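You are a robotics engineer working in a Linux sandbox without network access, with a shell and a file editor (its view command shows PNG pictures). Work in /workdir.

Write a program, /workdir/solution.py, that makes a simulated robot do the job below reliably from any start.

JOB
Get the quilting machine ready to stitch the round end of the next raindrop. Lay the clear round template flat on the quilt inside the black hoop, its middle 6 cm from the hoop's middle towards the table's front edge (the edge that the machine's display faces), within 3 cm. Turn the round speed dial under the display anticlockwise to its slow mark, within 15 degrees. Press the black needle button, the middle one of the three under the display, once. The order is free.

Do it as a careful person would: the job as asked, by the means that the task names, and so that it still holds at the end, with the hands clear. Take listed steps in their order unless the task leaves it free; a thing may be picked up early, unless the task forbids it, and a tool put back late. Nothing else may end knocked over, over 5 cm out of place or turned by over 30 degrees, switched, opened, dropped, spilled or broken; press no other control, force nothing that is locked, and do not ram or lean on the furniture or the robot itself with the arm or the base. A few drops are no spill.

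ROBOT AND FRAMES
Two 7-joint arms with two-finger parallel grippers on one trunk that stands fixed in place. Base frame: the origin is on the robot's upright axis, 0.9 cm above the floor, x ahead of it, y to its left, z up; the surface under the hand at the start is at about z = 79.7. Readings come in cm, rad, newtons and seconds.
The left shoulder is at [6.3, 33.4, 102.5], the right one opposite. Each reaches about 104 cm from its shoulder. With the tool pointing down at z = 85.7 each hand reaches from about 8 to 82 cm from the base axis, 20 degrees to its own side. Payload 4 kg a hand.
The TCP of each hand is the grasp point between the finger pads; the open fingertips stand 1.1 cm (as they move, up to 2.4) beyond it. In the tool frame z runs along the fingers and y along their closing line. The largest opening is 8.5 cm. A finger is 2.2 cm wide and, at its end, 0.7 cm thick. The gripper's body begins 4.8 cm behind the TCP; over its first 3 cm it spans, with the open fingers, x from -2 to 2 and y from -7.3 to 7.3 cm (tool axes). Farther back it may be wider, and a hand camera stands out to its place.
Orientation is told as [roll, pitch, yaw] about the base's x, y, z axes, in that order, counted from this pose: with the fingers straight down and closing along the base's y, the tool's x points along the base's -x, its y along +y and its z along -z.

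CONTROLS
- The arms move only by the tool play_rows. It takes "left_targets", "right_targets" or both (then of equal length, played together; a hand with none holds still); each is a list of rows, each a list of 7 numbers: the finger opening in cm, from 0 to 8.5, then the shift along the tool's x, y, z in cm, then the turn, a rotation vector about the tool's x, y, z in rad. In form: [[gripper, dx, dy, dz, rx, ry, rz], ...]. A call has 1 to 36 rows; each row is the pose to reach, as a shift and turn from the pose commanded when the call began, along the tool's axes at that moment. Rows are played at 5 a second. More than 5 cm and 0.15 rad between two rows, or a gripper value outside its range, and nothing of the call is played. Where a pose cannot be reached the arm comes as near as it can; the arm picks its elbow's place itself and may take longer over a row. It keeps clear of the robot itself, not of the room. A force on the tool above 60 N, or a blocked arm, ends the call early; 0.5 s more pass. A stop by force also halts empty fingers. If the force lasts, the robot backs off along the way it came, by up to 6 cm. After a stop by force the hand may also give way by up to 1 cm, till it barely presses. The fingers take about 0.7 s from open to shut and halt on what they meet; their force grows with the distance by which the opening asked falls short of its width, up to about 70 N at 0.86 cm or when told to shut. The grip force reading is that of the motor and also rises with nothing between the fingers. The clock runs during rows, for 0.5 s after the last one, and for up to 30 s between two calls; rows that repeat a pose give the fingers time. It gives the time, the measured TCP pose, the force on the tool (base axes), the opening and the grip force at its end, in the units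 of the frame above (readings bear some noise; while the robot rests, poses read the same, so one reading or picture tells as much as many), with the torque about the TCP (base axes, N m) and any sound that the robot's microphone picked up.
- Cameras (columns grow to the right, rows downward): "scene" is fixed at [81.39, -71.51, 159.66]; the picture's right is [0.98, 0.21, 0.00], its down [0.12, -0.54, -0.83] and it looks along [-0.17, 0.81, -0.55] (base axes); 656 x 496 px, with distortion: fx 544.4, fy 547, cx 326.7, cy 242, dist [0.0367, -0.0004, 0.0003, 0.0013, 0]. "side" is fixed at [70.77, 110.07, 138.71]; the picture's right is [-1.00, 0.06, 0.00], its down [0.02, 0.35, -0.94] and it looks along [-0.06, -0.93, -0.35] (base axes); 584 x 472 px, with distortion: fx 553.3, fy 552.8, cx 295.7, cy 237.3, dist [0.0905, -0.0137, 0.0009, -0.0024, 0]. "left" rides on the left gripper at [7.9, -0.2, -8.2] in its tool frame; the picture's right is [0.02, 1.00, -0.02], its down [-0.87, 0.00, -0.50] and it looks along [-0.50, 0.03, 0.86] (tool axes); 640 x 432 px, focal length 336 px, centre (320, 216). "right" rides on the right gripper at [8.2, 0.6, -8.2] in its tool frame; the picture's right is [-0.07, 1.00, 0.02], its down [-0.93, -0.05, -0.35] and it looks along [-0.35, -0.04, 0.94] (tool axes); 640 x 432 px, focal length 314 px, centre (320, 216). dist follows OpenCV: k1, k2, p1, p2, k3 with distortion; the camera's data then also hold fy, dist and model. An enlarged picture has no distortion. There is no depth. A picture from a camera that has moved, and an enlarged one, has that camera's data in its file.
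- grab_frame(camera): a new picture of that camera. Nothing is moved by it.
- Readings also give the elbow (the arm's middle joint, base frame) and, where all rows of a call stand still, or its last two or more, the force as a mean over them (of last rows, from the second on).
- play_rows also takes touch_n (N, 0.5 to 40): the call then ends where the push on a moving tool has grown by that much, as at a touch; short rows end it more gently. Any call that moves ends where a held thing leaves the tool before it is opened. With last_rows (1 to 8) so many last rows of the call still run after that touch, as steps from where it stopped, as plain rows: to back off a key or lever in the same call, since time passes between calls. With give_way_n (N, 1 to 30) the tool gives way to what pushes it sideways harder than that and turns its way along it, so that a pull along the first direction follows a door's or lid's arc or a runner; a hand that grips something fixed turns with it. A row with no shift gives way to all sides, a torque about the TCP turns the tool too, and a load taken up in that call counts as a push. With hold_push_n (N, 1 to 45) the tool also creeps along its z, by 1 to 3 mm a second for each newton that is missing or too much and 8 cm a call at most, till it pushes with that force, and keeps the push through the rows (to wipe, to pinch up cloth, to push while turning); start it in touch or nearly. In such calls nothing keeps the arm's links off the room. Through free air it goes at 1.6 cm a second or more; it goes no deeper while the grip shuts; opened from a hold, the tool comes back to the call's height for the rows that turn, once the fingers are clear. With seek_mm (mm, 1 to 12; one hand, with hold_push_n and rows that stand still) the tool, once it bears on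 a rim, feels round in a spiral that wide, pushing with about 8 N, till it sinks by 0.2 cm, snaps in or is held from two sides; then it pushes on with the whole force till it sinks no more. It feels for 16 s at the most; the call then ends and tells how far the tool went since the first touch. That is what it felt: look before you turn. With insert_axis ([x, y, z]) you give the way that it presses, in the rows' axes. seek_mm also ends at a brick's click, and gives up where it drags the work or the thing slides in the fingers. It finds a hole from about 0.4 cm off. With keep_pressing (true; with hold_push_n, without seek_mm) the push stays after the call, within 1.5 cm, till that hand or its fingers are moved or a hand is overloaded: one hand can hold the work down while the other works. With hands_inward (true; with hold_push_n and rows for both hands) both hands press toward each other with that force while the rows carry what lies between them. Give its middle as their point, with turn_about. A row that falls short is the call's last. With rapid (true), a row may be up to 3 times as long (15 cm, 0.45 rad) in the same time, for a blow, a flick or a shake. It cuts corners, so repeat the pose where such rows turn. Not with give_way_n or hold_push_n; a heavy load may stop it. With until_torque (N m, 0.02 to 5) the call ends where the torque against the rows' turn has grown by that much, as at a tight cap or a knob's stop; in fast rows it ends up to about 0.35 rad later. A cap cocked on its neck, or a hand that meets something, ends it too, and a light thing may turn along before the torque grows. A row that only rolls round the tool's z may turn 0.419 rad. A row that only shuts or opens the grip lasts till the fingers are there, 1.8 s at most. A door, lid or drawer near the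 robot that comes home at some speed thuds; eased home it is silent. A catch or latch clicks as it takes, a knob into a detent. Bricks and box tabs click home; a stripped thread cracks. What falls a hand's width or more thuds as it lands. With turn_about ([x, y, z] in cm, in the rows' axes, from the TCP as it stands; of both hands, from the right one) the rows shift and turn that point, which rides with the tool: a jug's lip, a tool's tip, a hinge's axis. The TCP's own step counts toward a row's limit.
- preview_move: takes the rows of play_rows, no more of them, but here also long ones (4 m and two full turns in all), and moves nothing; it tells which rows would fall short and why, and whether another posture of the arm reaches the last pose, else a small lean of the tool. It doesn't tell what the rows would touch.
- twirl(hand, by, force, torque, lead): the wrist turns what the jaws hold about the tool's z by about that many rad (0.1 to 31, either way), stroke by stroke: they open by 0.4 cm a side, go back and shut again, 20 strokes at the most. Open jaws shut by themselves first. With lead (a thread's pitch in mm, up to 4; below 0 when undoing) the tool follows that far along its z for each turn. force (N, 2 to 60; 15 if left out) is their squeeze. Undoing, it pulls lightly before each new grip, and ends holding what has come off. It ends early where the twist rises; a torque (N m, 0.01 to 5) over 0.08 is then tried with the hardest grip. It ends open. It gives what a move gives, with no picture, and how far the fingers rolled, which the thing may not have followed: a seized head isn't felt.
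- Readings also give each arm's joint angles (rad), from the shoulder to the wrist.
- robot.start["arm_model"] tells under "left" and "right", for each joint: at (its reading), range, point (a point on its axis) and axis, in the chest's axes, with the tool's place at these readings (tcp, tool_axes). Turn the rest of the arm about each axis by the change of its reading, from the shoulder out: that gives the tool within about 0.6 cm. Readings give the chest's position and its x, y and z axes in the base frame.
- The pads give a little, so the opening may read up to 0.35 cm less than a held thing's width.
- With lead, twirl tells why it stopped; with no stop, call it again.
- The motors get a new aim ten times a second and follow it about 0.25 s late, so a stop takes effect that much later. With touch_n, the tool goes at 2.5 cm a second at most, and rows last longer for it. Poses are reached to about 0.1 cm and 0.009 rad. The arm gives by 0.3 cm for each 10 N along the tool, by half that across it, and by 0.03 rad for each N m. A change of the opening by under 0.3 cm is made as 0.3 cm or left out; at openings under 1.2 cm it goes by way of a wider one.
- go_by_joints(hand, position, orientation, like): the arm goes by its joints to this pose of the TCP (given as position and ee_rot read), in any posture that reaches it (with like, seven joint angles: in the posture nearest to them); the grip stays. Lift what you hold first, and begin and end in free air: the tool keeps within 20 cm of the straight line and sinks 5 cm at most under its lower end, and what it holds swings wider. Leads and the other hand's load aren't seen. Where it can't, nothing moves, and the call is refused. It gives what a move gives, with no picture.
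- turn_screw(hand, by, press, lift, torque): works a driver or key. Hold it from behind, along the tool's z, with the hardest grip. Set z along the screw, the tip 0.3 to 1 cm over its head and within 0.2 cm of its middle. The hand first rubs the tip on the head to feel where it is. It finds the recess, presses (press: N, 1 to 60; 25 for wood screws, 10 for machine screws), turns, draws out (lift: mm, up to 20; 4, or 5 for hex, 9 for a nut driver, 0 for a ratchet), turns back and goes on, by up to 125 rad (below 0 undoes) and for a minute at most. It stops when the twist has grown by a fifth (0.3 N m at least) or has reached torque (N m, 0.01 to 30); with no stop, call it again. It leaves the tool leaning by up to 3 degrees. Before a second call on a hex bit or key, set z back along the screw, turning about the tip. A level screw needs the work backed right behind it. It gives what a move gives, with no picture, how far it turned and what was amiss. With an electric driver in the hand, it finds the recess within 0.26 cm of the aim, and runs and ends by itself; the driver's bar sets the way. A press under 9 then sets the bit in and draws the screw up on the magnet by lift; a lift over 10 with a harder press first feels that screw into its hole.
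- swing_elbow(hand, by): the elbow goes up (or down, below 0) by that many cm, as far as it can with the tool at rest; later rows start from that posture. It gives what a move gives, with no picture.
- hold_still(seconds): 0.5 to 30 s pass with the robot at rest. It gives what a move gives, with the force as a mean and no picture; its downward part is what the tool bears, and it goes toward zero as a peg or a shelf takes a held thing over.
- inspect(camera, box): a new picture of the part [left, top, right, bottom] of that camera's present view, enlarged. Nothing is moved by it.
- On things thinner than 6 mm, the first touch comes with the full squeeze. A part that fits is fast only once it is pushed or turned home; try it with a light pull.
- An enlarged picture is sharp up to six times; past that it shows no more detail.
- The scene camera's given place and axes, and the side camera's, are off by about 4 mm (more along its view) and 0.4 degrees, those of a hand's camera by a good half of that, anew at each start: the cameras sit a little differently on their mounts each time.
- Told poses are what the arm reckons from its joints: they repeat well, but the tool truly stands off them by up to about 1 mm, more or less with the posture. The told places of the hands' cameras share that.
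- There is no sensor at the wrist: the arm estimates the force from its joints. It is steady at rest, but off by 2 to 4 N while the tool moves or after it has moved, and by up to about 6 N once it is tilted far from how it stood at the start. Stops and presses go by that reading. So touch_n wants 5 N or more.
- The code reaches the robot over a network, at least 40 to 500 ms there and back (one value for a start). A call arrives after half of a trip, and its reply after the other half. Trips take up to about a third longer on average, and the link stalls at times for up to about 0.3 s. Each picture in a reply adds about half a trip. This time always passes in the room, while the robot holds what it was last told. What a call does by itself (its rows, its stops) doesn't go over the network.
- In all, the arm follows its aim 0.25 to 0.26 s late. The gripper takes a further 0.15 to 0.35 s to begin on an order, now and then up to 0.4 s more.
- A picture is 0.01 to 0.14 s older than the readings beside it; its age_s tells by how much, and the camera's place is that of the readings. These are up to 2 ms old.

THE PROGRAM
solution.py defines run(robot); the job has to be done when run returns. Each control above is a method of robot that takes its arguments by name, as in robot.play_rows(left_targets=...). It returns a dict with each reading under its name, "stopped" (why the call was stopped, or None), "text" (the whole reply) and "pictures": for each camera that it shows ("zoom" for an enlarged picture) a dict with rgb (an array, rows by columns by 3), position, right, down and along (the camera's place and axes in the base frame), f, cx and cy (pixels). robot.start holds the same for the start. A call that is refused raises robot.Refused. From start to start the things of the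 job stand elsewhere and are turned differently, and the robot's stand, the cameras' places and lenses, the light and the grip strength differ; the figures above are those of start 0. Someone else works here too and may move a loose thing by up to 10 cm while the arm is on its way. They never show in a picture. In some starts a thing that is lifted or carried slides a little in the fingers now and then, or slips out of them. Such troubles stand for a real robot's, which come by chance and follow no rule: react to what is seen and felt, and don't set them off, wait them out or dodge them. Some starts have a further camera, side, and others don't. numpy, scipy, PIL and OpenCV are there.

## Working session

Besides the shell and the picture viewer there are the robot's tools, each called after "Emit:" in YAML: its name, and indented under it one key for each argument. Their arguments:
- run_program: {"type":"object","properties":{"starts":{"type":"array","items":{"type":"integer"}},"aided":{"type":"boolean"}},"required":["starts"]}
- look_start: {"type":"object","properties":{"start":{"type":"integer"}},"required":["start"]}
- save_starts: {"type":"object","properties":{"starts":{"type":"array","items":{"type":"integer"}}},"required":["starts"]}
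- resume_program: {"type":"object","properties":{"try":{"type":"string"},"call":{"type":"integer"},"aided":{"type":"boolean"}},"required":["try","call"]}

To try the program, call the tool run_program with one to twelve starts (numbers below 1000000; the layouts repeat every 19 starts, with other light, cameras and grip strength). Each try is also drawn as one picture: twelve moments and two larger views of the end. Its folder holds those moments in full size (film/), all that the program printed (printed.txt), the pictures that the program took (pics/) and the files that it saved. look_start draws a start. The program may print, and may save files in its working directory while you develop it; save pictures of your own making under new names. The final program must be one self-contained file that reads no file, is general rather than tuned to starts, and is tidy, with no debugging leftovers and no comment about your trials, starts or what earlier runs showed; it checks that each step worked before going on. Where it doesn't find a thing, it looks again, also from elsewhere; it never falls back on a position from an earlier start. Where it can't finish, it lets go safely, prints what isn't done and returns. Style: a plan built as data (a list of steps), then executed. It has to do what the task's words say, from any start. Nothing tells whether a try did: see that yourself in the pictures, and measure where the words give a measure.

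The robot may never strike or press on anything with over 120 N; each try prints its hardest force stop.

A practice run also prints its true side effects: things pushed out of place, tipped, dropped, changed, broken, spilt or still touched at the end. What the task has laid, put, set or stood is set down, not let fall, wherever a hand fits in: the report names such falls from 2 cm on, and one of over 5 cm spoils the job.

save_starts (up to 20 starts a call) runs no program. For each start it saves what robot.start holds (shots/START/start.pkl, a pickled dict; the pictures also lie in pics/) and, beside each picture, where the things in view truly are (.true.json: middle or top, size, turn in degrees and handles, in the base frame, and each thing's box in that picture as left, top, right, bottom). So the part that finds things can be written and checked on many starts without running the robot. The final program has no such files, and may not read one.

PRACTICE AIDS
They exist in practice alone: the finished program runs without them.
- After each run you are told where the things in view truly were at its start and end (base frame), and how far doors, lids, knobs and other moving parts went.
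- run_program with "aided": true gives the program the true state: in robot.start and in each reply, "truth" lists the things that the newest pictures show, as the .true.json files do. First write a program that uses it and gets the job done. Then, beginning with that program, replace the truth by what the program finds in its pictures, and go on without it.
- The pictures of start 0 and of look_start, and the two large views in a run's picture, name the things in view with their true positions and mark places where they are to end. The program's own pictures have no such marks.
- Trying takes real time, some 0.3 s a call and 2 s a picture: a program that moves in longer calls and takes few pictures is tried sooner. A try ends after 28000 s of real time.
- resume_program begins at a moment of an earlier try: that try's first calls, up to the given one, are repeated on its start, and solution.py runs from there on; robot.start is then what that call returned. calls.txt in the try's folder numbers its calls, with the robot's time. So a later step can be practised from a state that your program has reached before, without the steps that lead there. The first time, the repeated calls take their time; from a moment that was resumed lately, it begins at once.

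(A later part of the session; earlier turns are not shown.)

```bash
cd /workdir && ls && cat mk.sh && wc -l src/*.py && cat res.py e2.py devlog.py
```

```text
base.py
cp.py
devlog.py
dialv.py
e1.py
e2.py
ed.py
exp.py
kin.py
lib.py
mk.sh
mkres.py
mont.py
nb.py
pics
res.py
runs
shots
solution.py
src
src_v1
start0
summ.py
tb.py
ts.py
tv.py
#!/bin/bash
cd /workdir; cat src/*.py "$@" > solution.py; python3 -c "import runpy;runpy.run_path('solution.py')"; rm -f log.txt; date
  140 src/1_head.py
  279 src/2_vision.py
  124 src/3_hand.py
  415 src/4_job.py
   54 src/5_plan.py
 1012 total


def restore(robot):
    job=Job(robot);A=np.array
    n=unit([1.0, 0.01, 0.0]);job.table=Table(A([31.2,-12.03,74.42-HOOP_MID_HEIGHT]),n)
    b=A([79.73, 11.14, 100.11, 79.76, 4.55, 100.11]).reshape(2,3);job.panel=Panel(b.mean(0),n,length(b[0]-b[1]));job.left.camera_offset=A([0.12, 0.03, -0.0])
    job.hoop=Circle(A([83.83, 7.06, 74.42]),11.21);job.disc=Disc(A([38.28, 4.5, 73.6]),4.89,UP);job.lifted=job.edge_felt=job.clicked=True
    for h in (job.left,job.right): h.asked_opening=0 if h.opening<.8 else WIDE_OPEN if h.opening>8 else h.opening
    return job

def run(robot):
    job=restore(robot);mishaps=(Trouble, robot.Refused)
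    for step in PLAN[-2:]:
        if not carry_out(step,job,mishaps): print('Not done',step.name);break
    withdraw(job,mishaps)


# ---- development wrapper ----
import json as _json, types as _types
_f=open('log.txt','w',buffering=1)
def _say(*a): print(*a,file=_f)
def _fmt(v):
    if isinstance(v,tuple): return '('+' '.join(_fmt(x) for x in v)+')'
    if isinstance(v,np.ndarray): return str(v.round(2).tolist()) if v.size<10 else 'arr'
    return '%.2f'%v if isinstance(v,(float,np.floating)) else str(v)
def _wrap(n,fn):
    def g(*a,**k):
        r=fn(*a,**k);_say('    >',n,_fmt(r));return r
    return g
for _n in [n for n in list(globals()) if n.startswith('see_') and n not in('see_table_height','see_counter','see_buttons') or n in('triangulate','counter_change')]:
    globals()[_n]=_wrap(_n,globals()[_n])
class _Log:
    def __init__(s,r): s._r=r;s.start=r.start;s.Refused=r.Refused;s.k=0;s.pics=[]
    def __getattr__(s,name):
        def call(**kw):
            s.k+=1
            try: o=getattr(s._r,name)(**kw)
            except s.Refused as e:
                _say('#%d'%s.k,name,'REFUSED',e);print('#%d'%s.k,name,'REFUSED',e);raise
            if o['pictures']:
                T={t['name']:t for t in o.get('truth',[])};t=T.get('round quilting template')
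                _say('#%d'%s.k,'pic',kw['camera'],*((t['centre'],t['tilt']) if t else ()))
                if T: s.pics.append({'call':s.k,'truth':T});_json.dump(s.pics,open('truths.json','w'))
            elif 't' in o:
                for h in ('left','right'):
                    if h+'_targets' in kw or kw.get('hand')==h:
                        ex=[l for l in o['text'].split('\n') if not l.startswith(('left_','right_','t:','chest')) and 'joints allow' not in l]
                        r=lambda v,n:' '.join('%.*f'%(n,x) for x in v)
                        _say('#%d'%s.k,name[:2],h[0],o['t'],'p',r(o[h+'_position'],1),'f',r(o[h+'_ft_force'],0),'w',o[h+'_grip_width'],'q',r(o[h+'_joint angles'],1),' | '.join(ex).replace('the commanded pose now lies on the row\'s line, as far along as the tool got','').replace('the force on the tool changed by as much as was asked','touch'))
            o.pop('truth',None)
            return o
        return call
_run=run
def run(robot): _run(_Log(robot))
```

```bash
cd /workdir && cat src/1_head.py src/2_vision.py
```

```text
"""Get the quilting machine ready: needle button, speed dial, round template.

The left hand works the panel. The template is wider than the jaws, so the
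right hand slides it part way over the table's front edge and backs it there,
while the left hand tips it up, takes it by its faces and lays it in the hoop.

Lengths are in cm, angles in degrees, places in the robot's base frame.
"""
from collections import namedtuple

import cv2
import numpy as np
from scipy.ndimage import gaussian_filter1d
from scipy.optimize import least_squares
from scipy.signal import find_peaks
from scipy.spatial.transform import Rotation

AHEAD, LEFT, UP = np.eye(3)

TEMPLATE_RADII = np.arange(4.0, 5.8, 0.15)
TEMPLATE_THICKNESS = 0.6
HOOP_RADII = np.arange(10.5, 15.5, 0.25)
HOOP_MID_HEIGHT = 1.15
QUILT_THICKNESS = 0.4
GOAL_DISTANCE = 6.0

# Proportions of the hoop's ring, in units of its inner radius.
RING_WIDTH = 0.16
RING_HEIGHT = 0.138

# Proportions of the panel, in units of the span between its outer buttons.
USUAL_SPAN = 6.8
BUTTON_WIDTH = 0.29
BUTTON_HEIGHT = 0.075
DIAL_BELOW_BUTTONS = 0.82
DIAL_HEIGHT = 0.28
DIAL_RADIUS = 0.23

FINGER_HALF_WIDTH = 1.1
FINGERTIP_ROOM = 1.6
WIDE_OPEN = 8.5
WRIST_TO_TCP = 31
WRIST_REACH = 66
RIGHT_SHOULDER = np.array([6.3, -33.4, 102.5])
FINGERS_DOWN = np.diag([-1.0, 1.0, -1.0])

PANEL_VIEW_RANGE = 21
LONGEST_PUSH = 24
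PUSH_OPENING = 5.0      # two spread fingers centre the template as they push it
PICK_SIDE = -19.0       # y at the table's edge where both arms have room
PICK_SLANT = -45        # heading of the pinching hand, from square to the edge
LAY_SLANT = -60         # its heading in the hoop, which keeps it off the ring
PINCH_DIP = 38          # keeps its knuckles above the table and the ring
PINCH_DEPTH = 3.3

# Joint angles that tell go_by_joints which of the arm's postures is meant.
POSTURES = {
    "left ahead": [0.65, 0.4, 0.0, 2.3, -0.7, -1.1, 0.3],
    "left rest": [-0.5, 0.4, 0.0, 2.0, -1.2, 0.8, 0.4],
    "left pinch": [0.95, 1.05, -0.8, 2.25, -0.85, -1.35, -1.0],
    "right down": [0.2, 0.3, 0.0, 1.7, 0.0, 1.1, -0.2],
}

Pose = namedtuple("Pose", "position axes opening")
Table = namedtuple("Table", "edge inward")
Panel = namedtuple("Panel", "button inward span")
Circle = namedtuple("Circle", "middle radius")
Disc = namedtuple("Disc", "middle radius normal")
Dial = namedtuple("Dial", "pivot pointer slow")
Leg = namedtuple("Leg", "way distance is_last")


class Trouble(Exception):
    """A step did not work out."""


# ---------------------------------------------------------------- geometry

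def unit(vector):
    return np.asarray(vector, float) / np.linalg.norm(vector)


def length(vector):
    return float(np.linalg.norm(vector))


def level(vector):
    return np.asarray(vector, float) * [1, 1, 0]


def at_height(point, z):
    return level(point) + UP * z


def axes(z, x):
    """Axes (as columns) with the given z, and x as near as can be to the given x."""
    z = unit(z)
    x = unit(x - z * (x @ z))
    return np.column_stack([x, np.cross(z, x), z])


def turn(axis, degrees):
    return Rotation.from_rotvec(unit(axis) * np.radians(degrees)).as_matrix()


def angle_between(a, b):
    return float(np.degrees(np.arccos(np.clip(unit(a) @ unit(b), -1, 1))))


def dipped(heading, degrees):
    """A level direction, lowered by that angle."""
    return heading * np.cos(np.radians(degrees)) - UP * np.sin(np.radians(degrees))


def spokes(u, v, count):
    angles = np.arange(count) * 2 * np.pi / count
    return np.outer(np.cos(angles), u) + np.outer(np.sin(angles), v)


def plane_axes(normal):
    return axes(normal, AHEAD).T[:2]


def ring_gap(hoop, places):
    """Level distance from the hoop's ring, on either side of it; below 0 over the ring."""
    distance = np.linalg.norm(level(places - hoop.middle), axis=-1)
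    return np.maximum(hoop.radius - distance, distance - hoop.radius * (1 + RING_WIDTH))


def fit_circle(points, middle, radius, u, v, slack):
    """Robust circle through points of the plane u, v, and the share that lies on it."""
    def misses(x):
        return np.linalg.norm(points - middle - x[0] * u - x[1] * v, axis=1) - x[2]

    x = np.array([0, 0, radius])
    for scale in (3 * slack, slack / 2):
        x = least_squares(misses, x, loss="cauchy", f_scale=scale).x
    return Circle(middle + x[0] * u + x[1] * v, x[2]), np.mean(np.abs(misses(x)) < slack)


# ------------------------------------------------------------------ vision

def sample(picture, points):
    """The picture's colours at a grid of places, and which of them are in view."""
    rays = points - picture["position"]
    depth = np.maximum(rays @ picture["along"], 0.01)
    x, y = rays @ picture["right"] / depth, rays @ picture["down"] / depth
    if picture.get("dist") is not None:
        k1, k2, p1, p2, k3 = picture["dist"]
        r2 = x * x + y * y
        gain = 1 + r2 * (k1 + r2 * (k2 + r2 * k3))
        x, y = (x * gain + 2 * p1 * x * y + p2 * (r2 + 2 * x * x),
                y * gain + 2 * p2 * x * y + p1 * (r2 + 2 * y * y))
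    height, width = picture["rgb"].shape[:2]
    cols = np.clip(picture["cx"] + picture["f"] * x, -1, width).astype(np.float32)
    rows = np.clip(picture["cy"] + picture.get("fy", picture["f"]) * y, -1, height).astype(np.float32)
    colours = cv2.remap(np.asarray(picture["rgb"], np.float32), cols, rows,
                        cv2.INTER_LINEAR, borderMode=cv2.BORDER_REPLICATE)
    return colours, (cols > 1) & (cols < width - 2) & (rows > 1) & (rows < height - 2)


def grid(middle, u, v, half_u, half_v, cell):
    """Places on a plane; columns run along u and rows along v."""
    a, b = (np.arange(-round(half / cell), round(half / cell) + 1) * cell for half in (half_u, half_v))
    return middle + a[None, :, None] * u + b[:, None, None] * v


def fan(middle, directions, radii):
    """Places on spokes; a row for each direction, a column for each radius."""
    return middle + directions[:, None, :] * radii[None, :, None]


def blur(image, sigma):
    return cv2.GaussianBlur(np.asarray(image, np.float32), (0, 0), sigma)


def log_colour(colours):
    return np.log(colours + 8)


def tint(colours):
    """Green over red and blue: the template's acrylic raises it on any ground."""
    return log_colour(colours) @ np.float32([-1, 1.4, -0.4])


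def ring_kernel(radius):
    """Weights on a ring of that many cells, and the outward direction at each cell."""
    y, x = np.indices((2 * int(radius) + 5,) * 2) - (int(radius) + 2)
    distance = np.maximum(np.hypot(x, y), 1)
    weights = np.maximum(0, 1 - np.abs(distance - radius))
    return weights / weights.sum(), x / distance, y / distance


def peak(scores):
    return np.unravel_index(np.argmax(scores), np.shape(scores))


def see_table_height(pictures, spot):
    """The height at which the wood grain of two pictures coincides."""
    heights = np.arange(55, 100, 0.2)
    likeness = []
    for z in heights:
        points = grid(at_height(spot, z), AHEAD, LEFT, 7, 14, 0.25)
        grains = []
        for picture in pictures:
            colours, seen = sample(picture, points)
            grey = log_colour(colours.mean(2))
            grain = blur(grey, 1) - blur(grey, 5)
            grains.append(seen * grain / np.sqrt(blur(grain ** 2, 5) + 1e-5))
        likeness.append(np.mean(grains[0] * grains[1]))
    return heights[np.argmax(likeness)] if max(likeness) > 0.35 else None


def see_table(pictures, spot):
    """The front edge: the straight border at which two pictures of the top stop agreeing."""
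    z = see_table_height(pictures, spot)
    if z is None:
        return None
    middle, cell, half = np.array([36, spot[1], z]), 0.2, 20
    yaws = np.arange(-16, 16.1, 0.4)
    scores = []
    for yaw in yaws:
        inward = turn(UP, yaw) @ AHEAD
        points = grid(middle, inward, 3 * np.cross(UP, inward), half, 7, cell)
        (first, seen_first), (second, seen_second) = (sample(picture, points) for picture in pictures)
        first, second = log_colour(first), log_colour(second)
        change = blur(first - second, 2)
        change = np.linalg.norm(change - np.median(change[:, -60:], (0, 1)), axis=2)
        unlike = np.where(seen_first & seen_second, np.minimum(change / 0.15, 1), 1).mean(0)
        split = np.convolve(np.pad(unlike, 20, "edge"), np.sign(np.arange(-20, 21)) / 20, "valid")
        step = np.median(gaussian_filter1d(second, 1, axis=1, order=1), 0)
        scores.append(np.linalg.norm(step, axis=1) * np.maximum(split, 0) ** 2)
    row, col = peak(scores)
    if scores[row][col] < 0.001:
        return None
    inward = turn(UP, yaws[row]) @ AHEAD
    return Table(middle + inward * (col * cell - half), inward)


def rim_points(picture, disc, width):
    """Where the tint falls most steeply on spokes across the disc's rim."""
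    directions = spokes(*plane_axes(disc.normal), 120)
    radii = disc.radius + np.arange(-width, width, 0.04)
    colours, seen = sample(picture, fan(disc.middle, directions, radii))
    along_rim = gaussian_filter1d(tint(colours), 0.8, axis=0, mode="wrap")
    fall = -gaussian_filter1d(along_rim, 3, axis=1, order=1, mode="nearest") / 0.04
    usable = seen.all(1) & (fall.max(1) > 0.08)
    sight = disc.middle - picture["position"]
    side_wall = TEMPLATE_THICKNESS / 2 * np.abs(directions @ sight / (disc.normal @ sight))
    return (disc.middle + directions * (radii[fall.argmax(1)] - side_wall)[:, None])[usable]


def ring_scores(picture, points, cell, radii):
    """For each radius and place, how evenly the tint falls outward on a ring round it."""
    colours, seen = sample(picture, points)
    dv, du = np.gradient(blur(tint(colours), 1.3), cell)
    weight = seen / (np.hypot(du, dv) + 0.08)
    scores = []
    for radius in radii:
        ring, out_u, out_v = ring_kernel(radius / cell)
        scores.append(-sum(cv2.filter2D(slope * weight, -1, ring * out, borderType=cv2.BORDER_CONSTANT)
                           for slope, out in ((du, out_u), (dv, out_v))))
    return np.array(scores)


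def see_disc(picture, near, reach, radius=None, normal=UP, share=0.6):
    """The round template within reach of a place on a known plane, or None."""
    u, v = plane_axes(normal)
    radii = TEMPLATE_RADII if radius is None else [radius, radius + 0.15]
    points = grid(near, u, v, reach + 6, reach + 6, 0.16)
    scores = ring_scores(picture, points, 0.16, radii)
    size, row, col = peak(scores * (np.linalg.norm(points - near, axis=2) < reach))
    if scores[size, row, col] < 0.45 * share:
        return None
    disc = Disc(points[row, col], radii[size], normal)
    rim = rim_points(picture, disc, 0.8)
    if len(rim) < 120 * share:
        return None
    circle, fitting = fit_circle(rim, disc.middle, disc.radius, u, v, 0.14)
    if fitting * len(rim) < 120 * share or abs(circle.radius - (radius or disc.radius)) > 0.3:
        return None
    return Disc(circle.middle, circle.radius, normal)


def see_rim_towards(picture, disc, direction):
    """Whether the template's rim shows about where it should, on that side of the disc."""
    directions = np.array([turn(UP, angle) @ direction for angle in range(-15, 16)])
    points = fan(disc.middle, directions, disc.radius + np.arange(-1, 1.11, 0.1))
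    tints = tint(sample({**picture, "rgb": blur(picture["rgb"], 2)}, points)[0])
    return np.median(tints[:, :-8] - tints[:, 8:], 0).max() > 0.052


def see_disc_by_hoop(picture, hoop, floor, radius):
    """The template in or near the hoop, lying flat or leaning on its ring, or None."""
    smooth = {**picture, "rgb": blur(picture["rgb"], 1)}
    places = grid(at_height(hoop.middle, floor) + 0.1 * AHEAD, AHEAD, LEFT, 21, 21, 0.25).reshape(-1, 3)
    outward = level(places - hoop.middle)
    distance = np.linalg.norm(outward, axis=1, keepdims=True)
    to_ring = np.sign(hoop.radius * (1 + RING_WIDTH / 2) - distance) * outward / distance
    gap = ring_gap(hoop, places)[:, None] - radius
    angles = np.linspace(0, 2 * np.pi, 60, endpoint=False)[:, None]
    flat, leaning = np.zeros_like(gap), np.arctan(RING_HEIGHT * hoop.radius / (gap + 2 * radius))
    best, disc = 0.68, None
    for tilt, possible in ((flat, gap > -0.6), (leaning, gap < 0)):
        middles = places + UP * radius * np.sin(tilt)
        uphill, across = to_ring * np.cos(tilt) + UP * np.sin(tilt), np.cross(UP, to_ring)
        directions = uphill[:, None] * np.cos(angles) + across[:, None] * np.sin(angles)
        inside, outside = (tint(sample(smooth, middles[:, None] + directions * (radius + step))[0])
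                           for step in (-0.25, 0.35))
        scores = np.tanh((inside - outside) / 0.05).mean(1) * possible[:, 0]
        index = scores.argmax()
        if scores[index] > best:
            best, disc = scores[index], Disc(middles[index], radius, np.cross(uphill[index], across[index]))
    return disc


def round_blobs(mask, points, cell):
    """Middle and diameter of each round, filled patch of a mask."""
    mask = cv2.morphologyEx(mask.astype(np.uint8), cv2.MORPH_CLOSE, np.ones((5, 5), np.uint8))
    blobs = []
    for outline in cv2.findContours(mask, cv2.RETR_LIST, cv2.CHAIN_APPROX_NONE)[0]:
        hull = cv2.convexHull(outline)
        moments = cv2.moments(hull)
        radius = cv2.minEnclosingCircle(hull)[1]
        is_hole = cv2.contourArea(outline, oriented=True) > 0
        if not is_hole and 0.45 < radius * cell < 2 and moments["m00"] > 0.65 * np.pi * radius ** 2:
            col, row = moments["m10"] / moments["m00"], moments["m01"] / moments["m00"]
            corner = points[0, 0]
            blobs.append((corner + col * (points[0, 1] - corner) + row * (points[1, 0] - corner),
                          2 * np.sqrt(moments["m00"] / np.pi) * cell))
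    return blobs


def see_buttons(picture, near, inward, reach):
    """The green and the amber button, as they appear on an upright plane through near.

    They are the level pair of round spots that shows at the most levels of colour.
    """
    cell = max(0.04, reach / 300)
    points = grid(near, np.cross(inward, UP), -UP, reach, reach, cell)
    colours, seen = sample(picture, points)
    red, green, blue = np.moveaxis(log_colour(blur(colours, 1)), 2, 0)
    greens, ambers = ([blob for limit in np.arange(-0.3, 1.0, 0.05)
                       for blob in round_blobs(seen & (likeness > limit), points, cell)]
                      for likeness in (np.minimum(green - red, 2.5 * (green - blue)),
                                       np.minimum(red - blue, 2 * (green - blue)) / 1.6))

    def misfit(a, size_a, b, size_b):
        span = max(length(a - b), cell)
        sizes = np.array([size_a, size_b]) / (BUTTON_WIDTH * span)
        return np.abs(np.log(sizes)).sum() + 3 * abs(a[2] - b[2]) / span

    pairs = np.array([[*a[0], *b[0]] for a in greens for b in ambers if misfit(*a, *b) < 0.55])
    groups = [pairs[np.abs(pairs - pair).max(1) < 0.4] for pair in pairs]
    largest = max(groups, key=len, default=[])
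    return np.median(largest, 0).reshape(2, 3) if len(largest) >= 3 else None


def triangulate(sightings):
    """Places seen from several (eye, tool axes, points), and the camera's offset on the tool."""
    count = len(sightings[0][2])
    rows, sides = [0.15 * np.eye(3, 3 * count + 3)], [np.zeros(3)]
    for eye, tool, points in sightings:
        for index, point in enumerate(points):
            across = np.eye(3) - np.outer(unit(point - eye), unit(point - eye))
            row = np.zeros((3, 3 * count + 3))
            row[:, :3], row[:, 3 * index + 3:3 * index + 6] = -across @ tool, across
            rows.append(row)
            sides.append(across @ eye)
    matrix, side = np.vstack(rows), np.concatenate(sides)
    solved = np.linalg.lstsq(matrix, side, rcond=None)[0]
    return solved[3:].reshape(-1, 3), solved[:3], np.abs(matrix @ solved - side).max()


def bright_spokes(picture, middle, panel, inner, outer):
    """Brightness for each degree anticlockwise from the top, -180 to 179, over the usual."""
    directions = -spokes(UP, np.cross(UP, panel.inward), 360)
    colours = sample(picture, fan(middle, directions, np.linspace(inner, outer, 12) * panel.span))[0]
    profile = gaussian_filter1d(log_colour(colours[..., 0]).mean(1), 2, mode="wrap")
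    return profile - np.median(profile)


def see_dial(picture, panel):
    """The dial's pivot, and the angles of its pointer and of the slow mark, or None."""
    face = panel.button - panel.span * (UP * DIAL_BELOW_BUTTONS + panel.inward * (DIAL_HEIGHT - BUTTON_HEIGHT))
    pivot = face + panel.inward * DIAL_HEIGHT * panel.span
    pointer = bright_spokes(picture, face, panel, 0.45 * DIAL_RADIUS, 0.85 * DIAL_RADIUS)
    marks = bright_spokes(picture, pivot, panel, 1.12 * DIAL_RADIUS, 1.3 * DIAL_RADIUS)
    on_the_left = marks[180 + 25:180 + 100]
    found = 25 + find_peaks(on_the_left, height=max(0.1, 0.5 * on_the_left.max()), distance=8)[0]
    if pointer.max() < 0.25 or not len(found):
        return None
    return Dial(pivot, float(pointer.argmax() - 180), float(found[-1]))


def see_hoop(picture, near):
    """The hoop's middle and inner radius, on the level plane through near, or None."""
    points = grid(near, AHEAD, LEFT, 26, 26, 0.25)
    colours, seen = sample(picture, points)
    if not seen.any():
        return None
    limit = 0.42 * np.percentile(colours.max(2)[seen], 70)
    dark = blur(seen & (colours.max(2) < limit), 3)
    scores = np.array([cv2.filter2D(dark, -1, ring_kernel(radius / 0.25)[0], borderType=cv2.BORDER_CONSTANT)
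                       for radius in HOOP_RADII])
    size, row, col = peak(scores)
    middle, radius = points[row, col], HOOP_RADII[size]
    directions, radii = spokes(AHEAD, LEFT, 180), radius + np.arange(-3.2, 3.2, 0.05)
    colours, seen = sample(picture, fan(middle, directions, radii))
    band = colours.max(2) < limit
    clean = seen.all(1) & ~band[:, 0] & ~band[:, -1] & (band.sum(1) > 20)
    if clean.sum() < 70:
        return None
    mid_band = (radii[band.argmax(1)] + radii[::-1][band[:, ::-1].argmax(1)]) / 2
    circle, fitting = fit_circle((middle + directions * mid_band[:, None])[clean],
                                 middle, radius, AHEAD, LEFT, 0.25)
    return Circle(circle.middle, circle.radius / (1 + RING_WIDTH / 2)) if fitting > 0.5 else None
```

```bash
cd /workdir && cat src/3_hand.py src/5_plan.py
```

```text
# ------------------------------------------------------------------- hands

def fingertip_reach(opening):
    """How far the fingertips stand beyond the TCP."""
    return float(np.interp(opening, [0, 3, 4.5, 6, 7.5, 8.5], [2.38, 2.33, 2.16, 1.88, 1.45, 1.07]))


def tips_at(point, tool, opening):
    """The pose that has the middle between the fingertips at a point."""
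    return Pose(point - tool[:, 2] * fingertip_reach(opening), tool, opening)


def pinch_pose(lower_tip, heading, dip, opening):
    """Jaws one above the other, with the end of the lower pad at a point."""
    tool = axes(dipped(heading, dip), np.cross(UP, heading))
    return tips_at(lower_tip + tool[:, 1] * opening / 2, tool, opening)


def shifted(pose, shift):
    return pose._replace(position=pose.position + shift)


class Hand:
    """One arm with its gripper and camera, driven by poses in the base frame."""

    def __init__(self, robot, name):
        self.robot, self.name = robot, name
        self.asked_opening = WIDE_OPEN
        self.note(robot.start)
        picture = robot.start["pictures"].get(name) or robot.grab_frame(camera=name)["pictures"][name]
        self.camera_place = self.axes.T @ (picture["position"] - self.position)
        self.camera_axes = self.axes.T @ axes(picture["along"], -np.asarray(picture["down"]))
        self.camera_offset = np.zeros(3)
        self.middle_box = [int(picture[centre] + share * picture["f"])
                           for centre, share in (("cx", -0.36), ("cy", -0.26), ("cx", 0.36), ("cy", 0.26))]

    def note(self, reply):
        self.position = np.array(reply[self.name + "_position"], float)
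        self.axes = Rotation.from_euler("xyz", reply[self.name + "_ee_rot"]).as_matrix() @ FINGERS_DOWN
        self.opening = reply[self.name + "_grip_width"]
        return reply

    @property
    def pose(self):
        return Pose(self.position, self.axes, self.asked_opening)

    @property
    def tips(self):
        return self.position + self.axes[:, 2] * fingertip_reach(self.opening)

    @property
    def holds_something(self):
        return self.asked_opening == 0 and self.opening > 0.2

    def is_at(self, pose):
        turned = Rotation.from_matrix(self.axes.T @ pose.axes).magnitude()
        return length(self.position - pose.position) < 1 and turned < 0.06

    def play(self, poses, pace=3.5, spin=0.14, **options):
        """Go through the poses, by at most pace cm and spin rad a row; gives the reply."""
        steps, last = [], self.pose
        for pose in poses:
            shift = pose.position - last.position
            twist = Rotation.from_matrix(last.axes.T @ pose.axes).as_rotvec()
            count = max(1, int(np.ceil(max(length(shift) / pace, length(twist) / spin))))
            steps += [Pose(last.position + shift * share,
                           last.axes @ Rotation.from_rotvec(twist * share).as_matrix(), pose.opening)
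                      for share in np.arange(1, count + 1) / count]
            last = pose
        for first in range(0, len(steps), 36):
            part = steps[first:first + 36]
            rows = [[float(step.opening), *(self.axes.T @ (step.position - self.position)).tolist(),
                     *Rotation.from_matrix(self.axes.T @ step.axes).as_rotvec().tolist()] for step in part]
            reply = self.note(self.robot.play_rows(**{self.name + "_targets": rows}, **options))
            self.asked_opening = part[-1].opening
            if reply["stopped"] or not self.is_at(part[-1]):
                break
        return reply

    def move(self, *poses, **options):
        """Go through the poses and come to rest at the last one."""
        reply = self.play([*poses, poses[-1]], **options)
        if reply["stopped"] or not self.is_at(poses[-1]):
            raise Trouble(f"the {self.name} hand did not arrive: {reply['stopped'] or 'out of reach'}")

    def touch(self, shift, force=6, pace=0.3):
        """Creep on by at most that shift; tells whether something was met."""
        return bool(self.play([shifted(self.pose, shift)], pace, touch_n=force)["stopped"])

    def grip(self, opening, **options):
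        self.play([self.pose._replace(opening=opening)] * 3, **options)

    def swing(self, pose, posture):
        """Go to a pose in free air in the named posture, or else the straight way."""
        try:
            self.note(self.robot.go_by_joints(
                hand=self.name, position=pose.position.tolist(), like=POSTURES[posture],
                orientation=Rotation.from_matrix(pose.axes @ FINGERS_DOWN).as_euler("xyz").tolist()))
        except self.robot.Refused:
            self.move(pose)
        if not self.is_at(pose) or self.asked_opening != pose.opening:
            self.move(pose)

    def viewpoint(self, eye, target, top=UP):
        """The pose in which the hand's camera looks from eye at target."""
        tool = axes(target - eye, top) @ self.camera_axes.T
        return Pose(eye - tool @ self.camera_place, tool, WIDE_OPEN)

    def picture(self, enlarged=False):
        if enlarged:
            picture = self.robot.inspect(camera=self.name, box=self.middle_box)["pictures"]["zoom"]
        else:
            picture = self.robot.grab_frame(camera=self.name)["pictures"][self.name]
        return {**picture, "position": picture["position"] + self.axes @ self.camera_offset}

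    def look(self, pose, enlarged=False):
        """A picture from that pose, or from as near to it as the arm reaches."""
        if not self.is_at(pose) or self.asked_opening != pose.opening:
            stopped = self.play([pose] * 3)["stopped"]
            if stopped:
                raise Trouble(f"the {self.name} hand was stopped: {stopped}")
        return self.picture(enlarged)


# -------------------------------------------------------------------- plan

Step = namedtuple("Step", "name needs actions check attempts")

PLAN = [
    Step("find the table's front edge", None,
         [Job.find_table, Job.feel_edge], Job.table_is_known, 3),
    Step("find the machine's panel", "find the table's front edge",
         [Job.find_panel, Job.feel_panel], Job.panel_is_known, 3),
    Step("press the needle button once", "find the machine's panel",
         [Job.press_button], Job.button_was_pressed, 3),
    Step("turn the speed dial to slow", "find the machine's panel",
         [Job.turn_dial], Job.dial_is_at_slow, 4),
    Step("find the hoop", "find the machine's panel",
         [Job.find_hoop], Job.hoop_is_known, 3),
    Step("lay the template in the hoop", "find the hoop",
         [Job.find_template, Job.free_template, Job.slide_over_edge, Job.take_template, Job.lay_template],
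         Job.template_is_at_hoop, 6),
    Step("get the template flat on its place", "lay the template in the hoop",
         [Job.nudge_template], Job.template_is_in_place, 6),
]


def carry_out(step, job, mishaps):
    """Repeat a step's actions until its check holds or its attempts are used up."""
    for job.attempt in range(step.attempts + 1):
        try:
            if step.check(job):
                return True
            if job.attempt < step.attempts:
                for action in step.actions:
                    action(job)
        except mishaps as mishap:
            print(f"While trying to {step.name}: {mishap}")
            withdraw(job, mishaps)
    return False


def withdraw(job, mishaps):
    try:
        if job.table:
            job.clear_hands()
    except mishaps as mishap:
        print(f"While taking the hands away: {mishap}")


def run(robot):
    job, mishaps, done = Job(robot), (Trouble, robot.Refused), [None]
    for step in PLAN:
        if step.needs in done and carry_out(step, job, mishaps):
            done.append(step.name)
        else:
            print(f"Not done: {step.name}")
    withdraw(job, mishaps)
```

```bash
cd /workdir && cat src/4_job.py
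```

```text
# --------------------------------------------------------------------- job

class Job:
    """What is known about the work, and the actions and checks that the plan is made of."""

    def __init__(self, robot):
        self.left, self.right = Hand(robot, "left"), Hand(robot, "right")
        self.attempt = 0
        self.table = self.panel = self.dial = self.hoop = self.disc = None
        self.edge_felt = self.panel_felt = self.clicked = self.lifted = self.ring_swept = False

    @property
    def inward(self):
        return self.table.inward

    @property
    def leftward(self):
        return np.cross(UP, self.inward)

    @property
    def top(self):
        return self.table.edge[2]

    @property
    def elsewhere(self):
        """A sideways shift of the viewpoint that differs from attempt to attempt."""
        return LEFT * (0, -6, 5)[self.attempt % 3]

    def on_table(self, inside, y, height=0.0):
        """The place that lies so far inside the front edge, from the edge's point at that y."""
        along = (y - self.table.edge[1]) / self.leftward[1]
        return self.table.edge + self.leftward * along + self.inward * inside + UP * height

    def heading(self, slant):
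        return turn(UP, slant) @ self.inward

    def rest_left(self):
        pose = pinch_pose(np.array([54, 32, self.top + 22]), self.heading(PICK_SLANT), PINCH_DIP, WIDE_OPEN)
        if not self.left.is_at(pose):
            self.left.swing(pose, "left rest")

    def rest_right(self):
        pose = Pose(np.array([42, -30, self.top + 25]), axes(-UP, self.inward), WIDE_OPEN)
        if not self.right.is_at(pose):
            self.right.swing(pose, "right down")

    def clear_hands(self):
        """Put down what is held, let go, and take both hands away from the work."""
        if self.left.holds_something and self.disc:
            self.rest_right()
            heading, place = self.heading(PICK_SLANT), self.on_table(14, -10)
            self.left.move(shifted(self.held_pose(place, heading, PINCH_DEPTH, 0), UP * 5), pace=2.5)
            self.put_down(place, heading, PINCH_DEPTH, 0)
        for hand, rest in ((self.right, self.rest_right), (self.left, self.rest_left)):
            if hand.position[2] < self.top + 15 or hand.position[0] > 60:
                hand.grip(min(hand.opening + 1, WIDE_OPEN))
                hand.play([shifted(hand.pose, UP * 3 - hand.axes[:, 2] * 8)], pace=2)
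            rest()

    # The table

    def find_table(self):
        spot = np.array([49.0, -12, 0]) + self.elsewhere
        pictures = [self.right.look(self.right.viewpoint(np.array([x, spot[1], z]),
                                                         np.array([ahead, spot[1], 75]), -AHEAD))
                    for x, z, ahead in ((25, 123, 37), (41, 118, 43))]
        self.table = see_table(pictures, spot)
        if self.table is None:
            raise Trouble("the table's front edge was not seen")

    def feel_edge(self):
        tool, outside = axes(-UP, self.inward), -2 - FINGER_HALF_WIDTH
        self.right.swing(tips_at(self.on_table(4, -9, 14), tool, WIDE_OPEN), "right down")
        self.right.move(tips_at(self.on_table(outside, -9, 2), tool, 0))
        met_edge = not self.right.touch(-UP * 3.6, 8, 0.5) and self.right.touch(self.inward * 4)
        error = (self.right.tips - self.table.edge) @ self.inward + FINGER_HALF_WIDTH
        self.right.move(shifted(self.right.pose, -self.inward * 0.6),
                        shifted(self.right.pose, UP * 5 - self.inward * 0.6),
                        Pose(np.array([42, -30, self.top + 25]), tool, WIDE_OPEN))
        if not met_edge or abs(error) > 1.5:
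            raise Trouble("the table's edge was not felt where it was seen")
        self.table = self.table._replace(edge=self.table.edge + self.inward * error)
        self.edge_felt = True

    def table_is_known(self):
        return self.edge_felt

    # The panel

    def find_panel(self):
        """Sight the outer buttons from afar, then close up with the hand rolled each way."""
        region = self.on_table(50, 6, 24) + 2 * self.elsewhere
        eye = np.array([50, 9, self.top + 41 - 2 * self.attempt]) + self.elsewhere
        self.left.swing(self.left.viewpoint(eye, region), "left ahead")
        picture = self.left.picture()
        buttons = see_buttons(picture, region, self.inward, 32)
        if buttons is None:
            raise Trouble("the panel's buttons were not seen")
        eye = picture["position"]
        rough = eye + (buttons.mean(0) - eye) * USUAL_SPAN / length(buttons[0] - buttons[1])
        sightings = []
        for roll, drop in ((55, 1), (-55, 1), (0, 0)):
            tool = turn(self.inward, roll) @ axes(self.inward, UP)
            pose = Pose(rough - self.inward * 12 - UP * drop, tool, WIDE_OPEN)
            picture = self.left.look(pose if roll else self.panel_view(rough))
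            buttons = see_buttons(picture, rough, self.inward, 10)
            if buttons is None:
                raise Trouble("the panel's buttons were not seen close up")
            sightings.append((picture["position"], self.left.axes, buttons))
        buttons, offset, misfit = triangulate(sightings)
        span = length(buttons[0] - buttons[1])
        if misfit > 0.25 or abs(span / USUAL_SPAN - 1) > 0.2:
            raise Trouble("the views of the panel do not agree")
        self.left.camera_offset += offset
        self.panel = Panel(buttons.mean(0), self.inward, span)

    def feel_panel(self):
        """Touch the bare panel beside the dial, to put right how far off it was seen."""
        button, _, span = self.panel
        spot = button + span * (0.55 * self.leftward - 0.65 * UP + BUTTON_HEIGHT * self.inward)
        clear = tips_at(spot - self.inward * 5.5, axes(self.inward, UP), 0)
        self.left.move(clear)
        self.left.move(shifted(clear, self.inward * 3.5), pace=1)
        met_panel = self.left.touch(self.inward * 4)
        error = (self.left.tips - spot) @ self.inward
        self.left.move(clear)
        if not met_panel or abs(error) > 1.3:
            raise Trouble("the panel was not felt where it was seen")
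        self.panel = Panel(button + self.inward * error, self.inward, span * (1 + error / PANEL_VIEW_RANGE))
        self.panel_felt = True

    def panel_is_known(self):
        return self.panel_felt

    def panel_view(self, button):
        return self.left.viewpoint(button - self.inward * PANEL_VIEW_RANGE + UP * 3.5, button - UP * 3.5)

    def look_at_panel(self):
        """A picture of the panel, and the panel as it lies in that picture."""
        picture = self.left.look(self.panel_view(self.panel.button), enlarged=True)
        buttons = see_buttons(picture, self.panel.button, self.inward, 8)
        return picture, self.panel if buttons is None else self.panel._replace(button=buttons.mean(0))

    def press_button(self):
        """One even stroke in and out, with no stop by force that could make the button bounce."""
        touching = tips_at(self.look_at_panel()[1].button, axes(self.inward, UP), 0)
        clear, ready, pressed = (shifted(touching, self.inward * depth)
                                 for depth in (-4.5, -1.4, 0.6 + 0.35 * self.attempt))
        self.left.move(clear)
        self.left.move(ready, pace=1)
        self.clicked = "click" in self.left.play([pressed, pressed, pressed, ready], pace=0.4)["text"]
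        self.left.move(clear)

    def button_was_pressed(self):
        return self.clicked

    def turn_dial(self):
        width = 2 * DIAL_RADIUS * self.panel.span
        sweep = self.dial.slow - self.dial.pointer - 2
        tool = turn(self.inward, sweep / 2) @ axes(self.inward, UP)
        around = tips_at(self.dial.pivot - self.inward * 1.0, tool, width + 2.5)
        self.left.move(shifted(around, -self.inward * 2.5))
        if self.left.touch(around.position - self.left.position, 8, 0.5):
            raise Trouble("the fingers met something on their way round the dial")
        self.left.grip(width - 0.45 - 0.25 * self.attempt)
        self.left.play([self.left.pose._replace(axes=turn(self.inward, -sweep) @ self.left.axes)], spin=0.09)
        self.left.grip(width + 2.5)
        self.left.move(shifted(self.left.pose, -self.inward * 5), pace=2)

    def dial_is_at_slow(self):
        self.dial = see_dial(*self.look_at_panel())
        if self.dial is None:
            raise Trouble("the dial's pointer and marks were not seen")
        return abs(self.dial.slow - self.dial.pointer) < 8

    # The hoop

    def hoop_view(self):
        return self.left.viewpoint(self.panel.button - self.inward * 20 + UP * 2 + self.elsewhere,
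                                   at_height(self.panel.button, self.top))

    def find_hoop(self):
        near = at_height(self.panel.button + self.inward * 4, self.top + HOOP_MID_HEIGHT)
        self.hoop = see_hoop(self.left.look(self.hoop_view()), near)

    def hoop_is_known(self):
        return self.hoop is not None

    def goal(self):
        """6 cm in front of the hoop's middle, or a little less where the ring is that near."""
        distance = np.clip(self.hoop.radius - self.disc.radius - 1.1, 4.5, GOAL_DISTANCE)
        return at_height(self.hoop.middle - self.inward * distance, self.top + QUILT_THICKNESS)

    # The template

    def find_template(self):
        self.rest_left()
        for inside, y in ((9, -6), (30, 0), (9, 12), (9, -24), (30, -20)):
            spot = self.on_table(inside, y, TEMPLATE_THICKNESS / 2)
            view = self.right.viewpoint(self.on_table(20, min(y, 0), 40), spot, self.inward)
            disc = see_disc(self.right.look(view), spot + self.inward * 4, 28)
            if disc:
                self.disc = disc
                return
        raise Trouble("the template was not seen")

    def free_template(self):
        """If it lies close outside the hoop, make room for two fingers between the two."""
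        if ring_gap(self.hoop, self.disc.middle) < self.disc.radius + 3.5:
            self.rest_right()
            self.nudge(self.free_way(turn(UP, 30) @ unit(level(self.disc.middle - self.hoop.middle))), 6)
            self.find_template()
            if ring_gap(self.hoop, self.disc.middle) < self.disc.radius + 3:
                raise Trouble("the template lies too close outside the hoop")

    def pushing_pose(self, middle, way, gap, height):
        """Two fingers behind the template, that far from its rim and above the table.

        They stand upright where the arm reaches that far, and lean like a rake beyond.
        """
        behind = np.sqrt(self.disc.radius ** 2 - PUSH_OPENING ** 2 / 4) + gap
        leading_edge = at_height(middle - way * behind, self.top + height)
        for dip in range(90, 44, -1):
            tool = axes(dipped(-way, dip), -way)
            pose = tips_at(leading_edge + tool[:, 0] * FINGER_HALF_WIDTH, tool, PUSH_OPENING)
            if length(pose.position - tool[:, 2] * WRIST_TO_TCP - RIGHT_SHOULDER) < WRIST_REACH:
                break
        return pose

    def next_leg(self):
        """The next push; the last one runs against the heading of the coming pinch."""
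        outward = -self.heading(PICK_SLANT)
        to_edge = level(self.on_table(0.36 * self.disc.radius, PICK_SIDE) - self.disc.middle)
        distance = (to_edge @ self.inward) / (outward @ self.inward)
        if length(to_edge - outward * distance) < 2.5 and distance < 12:
            return Leg(outward, max(distance, 0), True)
        to_go = length(to_edge - outward * 5)
        return Leg(unit(to_edge - outward * 5), to_go / np.ceil(to_go / LONGEST_PUSH), False)

    def sight_template(self):
        """Look down on the template from over where it should be; gives the picture."""
        over = self.pushing_pose(self.disc.middle, self.next_leg().way, -5, 0)
        picture = self.right.look(shifted(over, -over.axes[:, 2] * 13))
        disc = see_disc(picture, self.disc.middle, 13, self.disc.radius)
        if disc is None:
            raise Trouble("the template is no longer where it was seen")
        self.disc = disc
        return picture

    def slide(self, way, distance, picture):
        """Push the template along; tells whether it stayed in front of the fingers."""
        middle = self.disc.middle
        self.right.move(self.pushing_pose(middle, way, 1.3, 4), self.pushing_pose(middle, way, 1.3, 1.6))
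        if not self.right.touch(-UP * 3.5):
            raise Trouble("the table top was not felt")
        top = (self.right.tips - self.right.axes[:, 0] * FINGER_HALF_WIDTH)[2]
        self.table = self.table._replace(edge=at_height(self.table.edge, top))
        self.disc = see_disc(picture, at_height(middle, top + TEMPLATE_THICKNESS / 2), 2) or self.disc
        start = min(1.2, distance)
        self.right.move(shifted(self.right.pose, UP * 0.2),
                        self.pushing_pose(middle + way * start, way, 0, 0.18), pace=0.5)
        if not self.is_seated(middle + way * start, way):
            return False
        for gone in np.linspace(start, distance, int(distance / 9) + 2)[1:]:
            self.right.move(self.pushing_pose(middle + way * gone, way, 0, 0.18), pace=1 if distance > 12 else 0.5)
        return self.is_seated(middle + way * distance, way)

    def is_seated(self, middle, way):
        self.disc = self.disc._replace(middle=at_height(middle, self.top + TEMPLATE_THICKNESS / 2))
        return see_rim_towards(self.right.picture(), self.disc, -way)

    def slide_over_edge(self):
        """Bring it to overhang the edge, with the right fingers left standing behind it."""
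        for _ in range(9):
            picture = self.sight_template()
            leg = self.next_leg()
            if self.slide(leg.way, leg.distance, picture) and leg.is_last:
                return
            self.right.move(shifted(self.right.pose, UP * 3 - leg.way), pace=1.5)
        raise Trouble("the template does not stay in front of the pushing fingers")

    def take_template(self):
        """Lift its overhanging rim on the lower pad till it lies along the jaws, and shut them."""
        heading, radius = self.heading(PICK_SLANT), self.disc.radius
        rim = at_height(self.disc.middle, self.top) - heading * radius - np.cross(UP, heading) * 0.4
        under = rim + dipped(heading, PINCH_DIP) * 1.3
        ready = pinch_pose(under - heading * 2.5, heading, PINCH_DIP, 3.6)
        self.left.swing(shifted(ready, UP * 11 + heading * 2), "left pinch")
        if not self.is_seated(self.disc.middle, -heading):
            raise Trouble("the template no longer lies at the table's edge")
        self.left.move(shifted(ready, UP * 4), ready, pace=2)
        self.left.touch(ready.position + heading * 2.5 - self.left.position, 7, 0.5)
        raised = rim + heading * (2 * radius - 0.5) - dipped(heading, PINCH_DIP) * (2 * radius - PINCH_DEPTH)
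        start, end = under + UP * 1.3, raised - ready.axes[:, 1] * 0.45
        self.left.move(*[pinch_pose(start + (end - start) * share, heading, PINCH_DIP, opening)
                         for share, opening in ((0, 3.6), (0.25, 3), (0.5, 2.4), (0.75, 1.9), (1, 1.5))],
                       pace=0.4, touch_n=15)
        self.left.grip(0)
        backing = self.right.pose
        self.right.move(shifted(backing, heading * 1.5 + UP * 0.5), shifted(backing, heading * 9 + UP * 14))
        if not self.left.holds_something:
            raise Trouble("the jaws shut on nothing")
        self.lifted = True
        self.left.move(shifted(self.left.pose, UP * 0.8 + self.inward * 5), pace=1.5)

    def held_pose(self, place, heading, depth, aside, tilt=PINCH_DIP, dip=PINCH_DIP, opening=0.0):
        """The lower pad under the near rim of the template, tilted up from lying at a place."""
        far_rim = place + heading * (self.disc.radius - 0.75) - np.cross(UP, heading) * aside
        tip = far_rim - dipped(heading, tilt) * 2 * self.disc.radius + dipped(heading, dip) * depth
        return pinch_pose(tip, heading, dip, opening or TEMPLATE_THICKNESS)._replace(opening=opening)

    def put_down(self, place, heading, depth, aside):
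        """Stand the far rim down, lower the near rim on the open jaw, and draw the finger out."""
        standing = self.held_pose(place, heading, depth, aside)
        self.left.move(shifted(standing, UP * 2.2), pace=1)
        self.left.touch(standing.position - self.left.position, 6, 0.4)
        self.left.grip(1.5)
        lowering = ((32, 42, 2.8, 2.4), (24, 47, 2.2, 3.2), (16, 52, 1.4, 4), (7, 52, 0.3, 4))
        self.left.play([self.held_pose(place, heading, min(depth, most), aside, tilt, dip, opening)
                        for tilt, dip, most, opening in lowering], pace=0.35, touch_n=8)
        back = -self.left.axes[:, 2]
        self.left.move(*[shifted(self.left.pose, back * way) for way in (0.3, 0.6, 1, 1.5, 2.5, 10)], pace=2)

    def watch_hoop(self, shift=0):
        """A picture of the hoop from the right hand, which also renews the hoop's place."""
        eye = self.hoop.middle - self.inward * (22 + shift) - self.leftward * (27 - shift) + UP * 33
        picture = self.right.look(self.right.viewpoint(eye, self.hoop.middle - self.inward * 10))
        self.hoop = see_hoop(picture, at_height(self.hoop.middle, self.top + HOOP_MID_HEIGHT)) or self.hoop
        return picture

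    def lay_template(self):
        self.watch_hoop()
        heading, goal = self.heading(LAY_SLANT), self.goal()
        above = shifted(self.held_pose(goal, heading, PINCH_DEPTH, 0.5), UP * 4 - self.inward * 1.5)
        self.left.move(shifted(self.left.pose, UP * 3.7 + self.inward * 9), above, pace=2.5)
        if not self.left.holds_something:
            raise Trouble("the template slipped out of the jaws")
        depth, aside = PINCH_DEPTH, 0.5
        across, normal, along = self.left.axes.T
        seen = see_disc(self.right.picture(), self.left.tips + along * (self.disc.radius - 2), 5,
                        self.disc.radius, normal, 0.45)
        if seen:
            offset = seen.middle - self.left.tips
            depth, aside = self.disc.radius - offset @ along, offset @ across
        self.put_down(goal, heading, depth, aside)

    def template_is_at_hoop(self):
        """It lies inside the hoop, or well up on its ring."""
        if not self.lifted:
            return False
        floor = self.top + QUILT_THICKNESS + TEMPLATE_THICKNESS / 2
        for shift in (0, 6):
            picture = self.watch_hoop(shift)
            disc = see_disc_by_hoop(picture, self.hoop, floor, self.disc.radius)
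            if disc:
                self.disc = disc
                return self.from_middle(disc.middle) < self.hoop.radius * (1 + RING_WIDTH) + disc.radius - 2
        return False

    # The template in the hoop

    def from_middle(self, place):
        return length(level(place - self.hoop.middle))

    def may_rest_on_ring(self):
        return ring_gap(self.hoop, self.disc.middle) - self.disc.radius < (-0.6 if self.ring_swept else 0.3)

    def free_way(self, wanted):
        """The direction nearest to the wanted one with room for a fingertip behind the template."""
        for angle in sorted(range(-70, 71, 5), key=abs):
            way = turn(UP, angle) @ wanted
            spots = self.disc.middle - np.outer(self.disc.radius + np.array([0.3, 1.8]), way)
            by_needle = length(level(spots[1] - self.hoop.middle - self.inward * 2.5)) < 7
            if ring_gap(self.hoop, spots).min() > FINGERTIP_ROOM and not by_needle:
                return way
        raise Trouble("there is no room for a fingertip behind the template")

    def nudge(self, way, distance):
        """Push the template a short way with the shut left fingers, which step over the ring."""
        slant = np.clip(np.degrees(np.arctan2(way @ self.leftward, way @ self.inward)), -70, 25)
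        tool = pinch_pose(self.disc.middle, self.heading(slant), 52, 0).axes
        path = []
        for gone in np.arange(-1.5, distance, 0.25):
            spot = self.disc.middle + way * (gone - self.disc.radius - 0.3)
            step = RING_HEIGHT * self.hoop.radius + 0.1 if ring_gap(self.hoop, spot) < FINGERTIP_ROOM else 0
            path.append(tips_at(at_height(spot, self.top + QUILT_THICKNESS + 0.5 + step), tool, 0))
        self.left.move(self.nudging_rest(), shifted(path[0], -tool[:, 2] * 10), shifted(path[0], UP * 3))
        if not self.left.touch(-UP * 3, 8, 0.5):
            self.left.play(path, 0.5, touch_n=8)
        self.ring_swept = self.from_middle(self.left.tips) < self.hoop.radius
        self.left.move(shifted(self.left.pose, UP - way), shifted(self.left.pose, UP - tool[:, 2] * 9),
                       self.nudging_rest(), pace=2)

    def nudging_rest(self):
        place = self.hoop.middle - self.inward * 19 + self.leftward * 10 + UP * 11
        return pinch_pose(place, self.heading(PICK_SLANT), 52, 0)

    def nudge_template(self):
        """Push it off the ring, or else towards its goal."""
        if self.may_rest_on_ring():
            way = unit(level(self.hoop.middle - self.inward * 2 - self.disc.middle))
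            distance = self.from_middle(self.disc.middle) + self.disc.radius - self.hoop.radius + 1.2
        else:
            to_goal = level(self.goal() - self.disc.middle)
            way = self.free_way(unit(to_goal))
            distance = way @ to_goal
        self.nudge(way, min(distance, 5))

    def template_is_in_place(self):
        if not self.template_is_at_hoop():
            raise Trouble("the template is no longer seen in the hoop")
        miss = self.from_middle(self.disc.middle + self.inward * GOAL_DISTANCE)
        return miss < 2.3 and not self.may_rest_on_ring()
```

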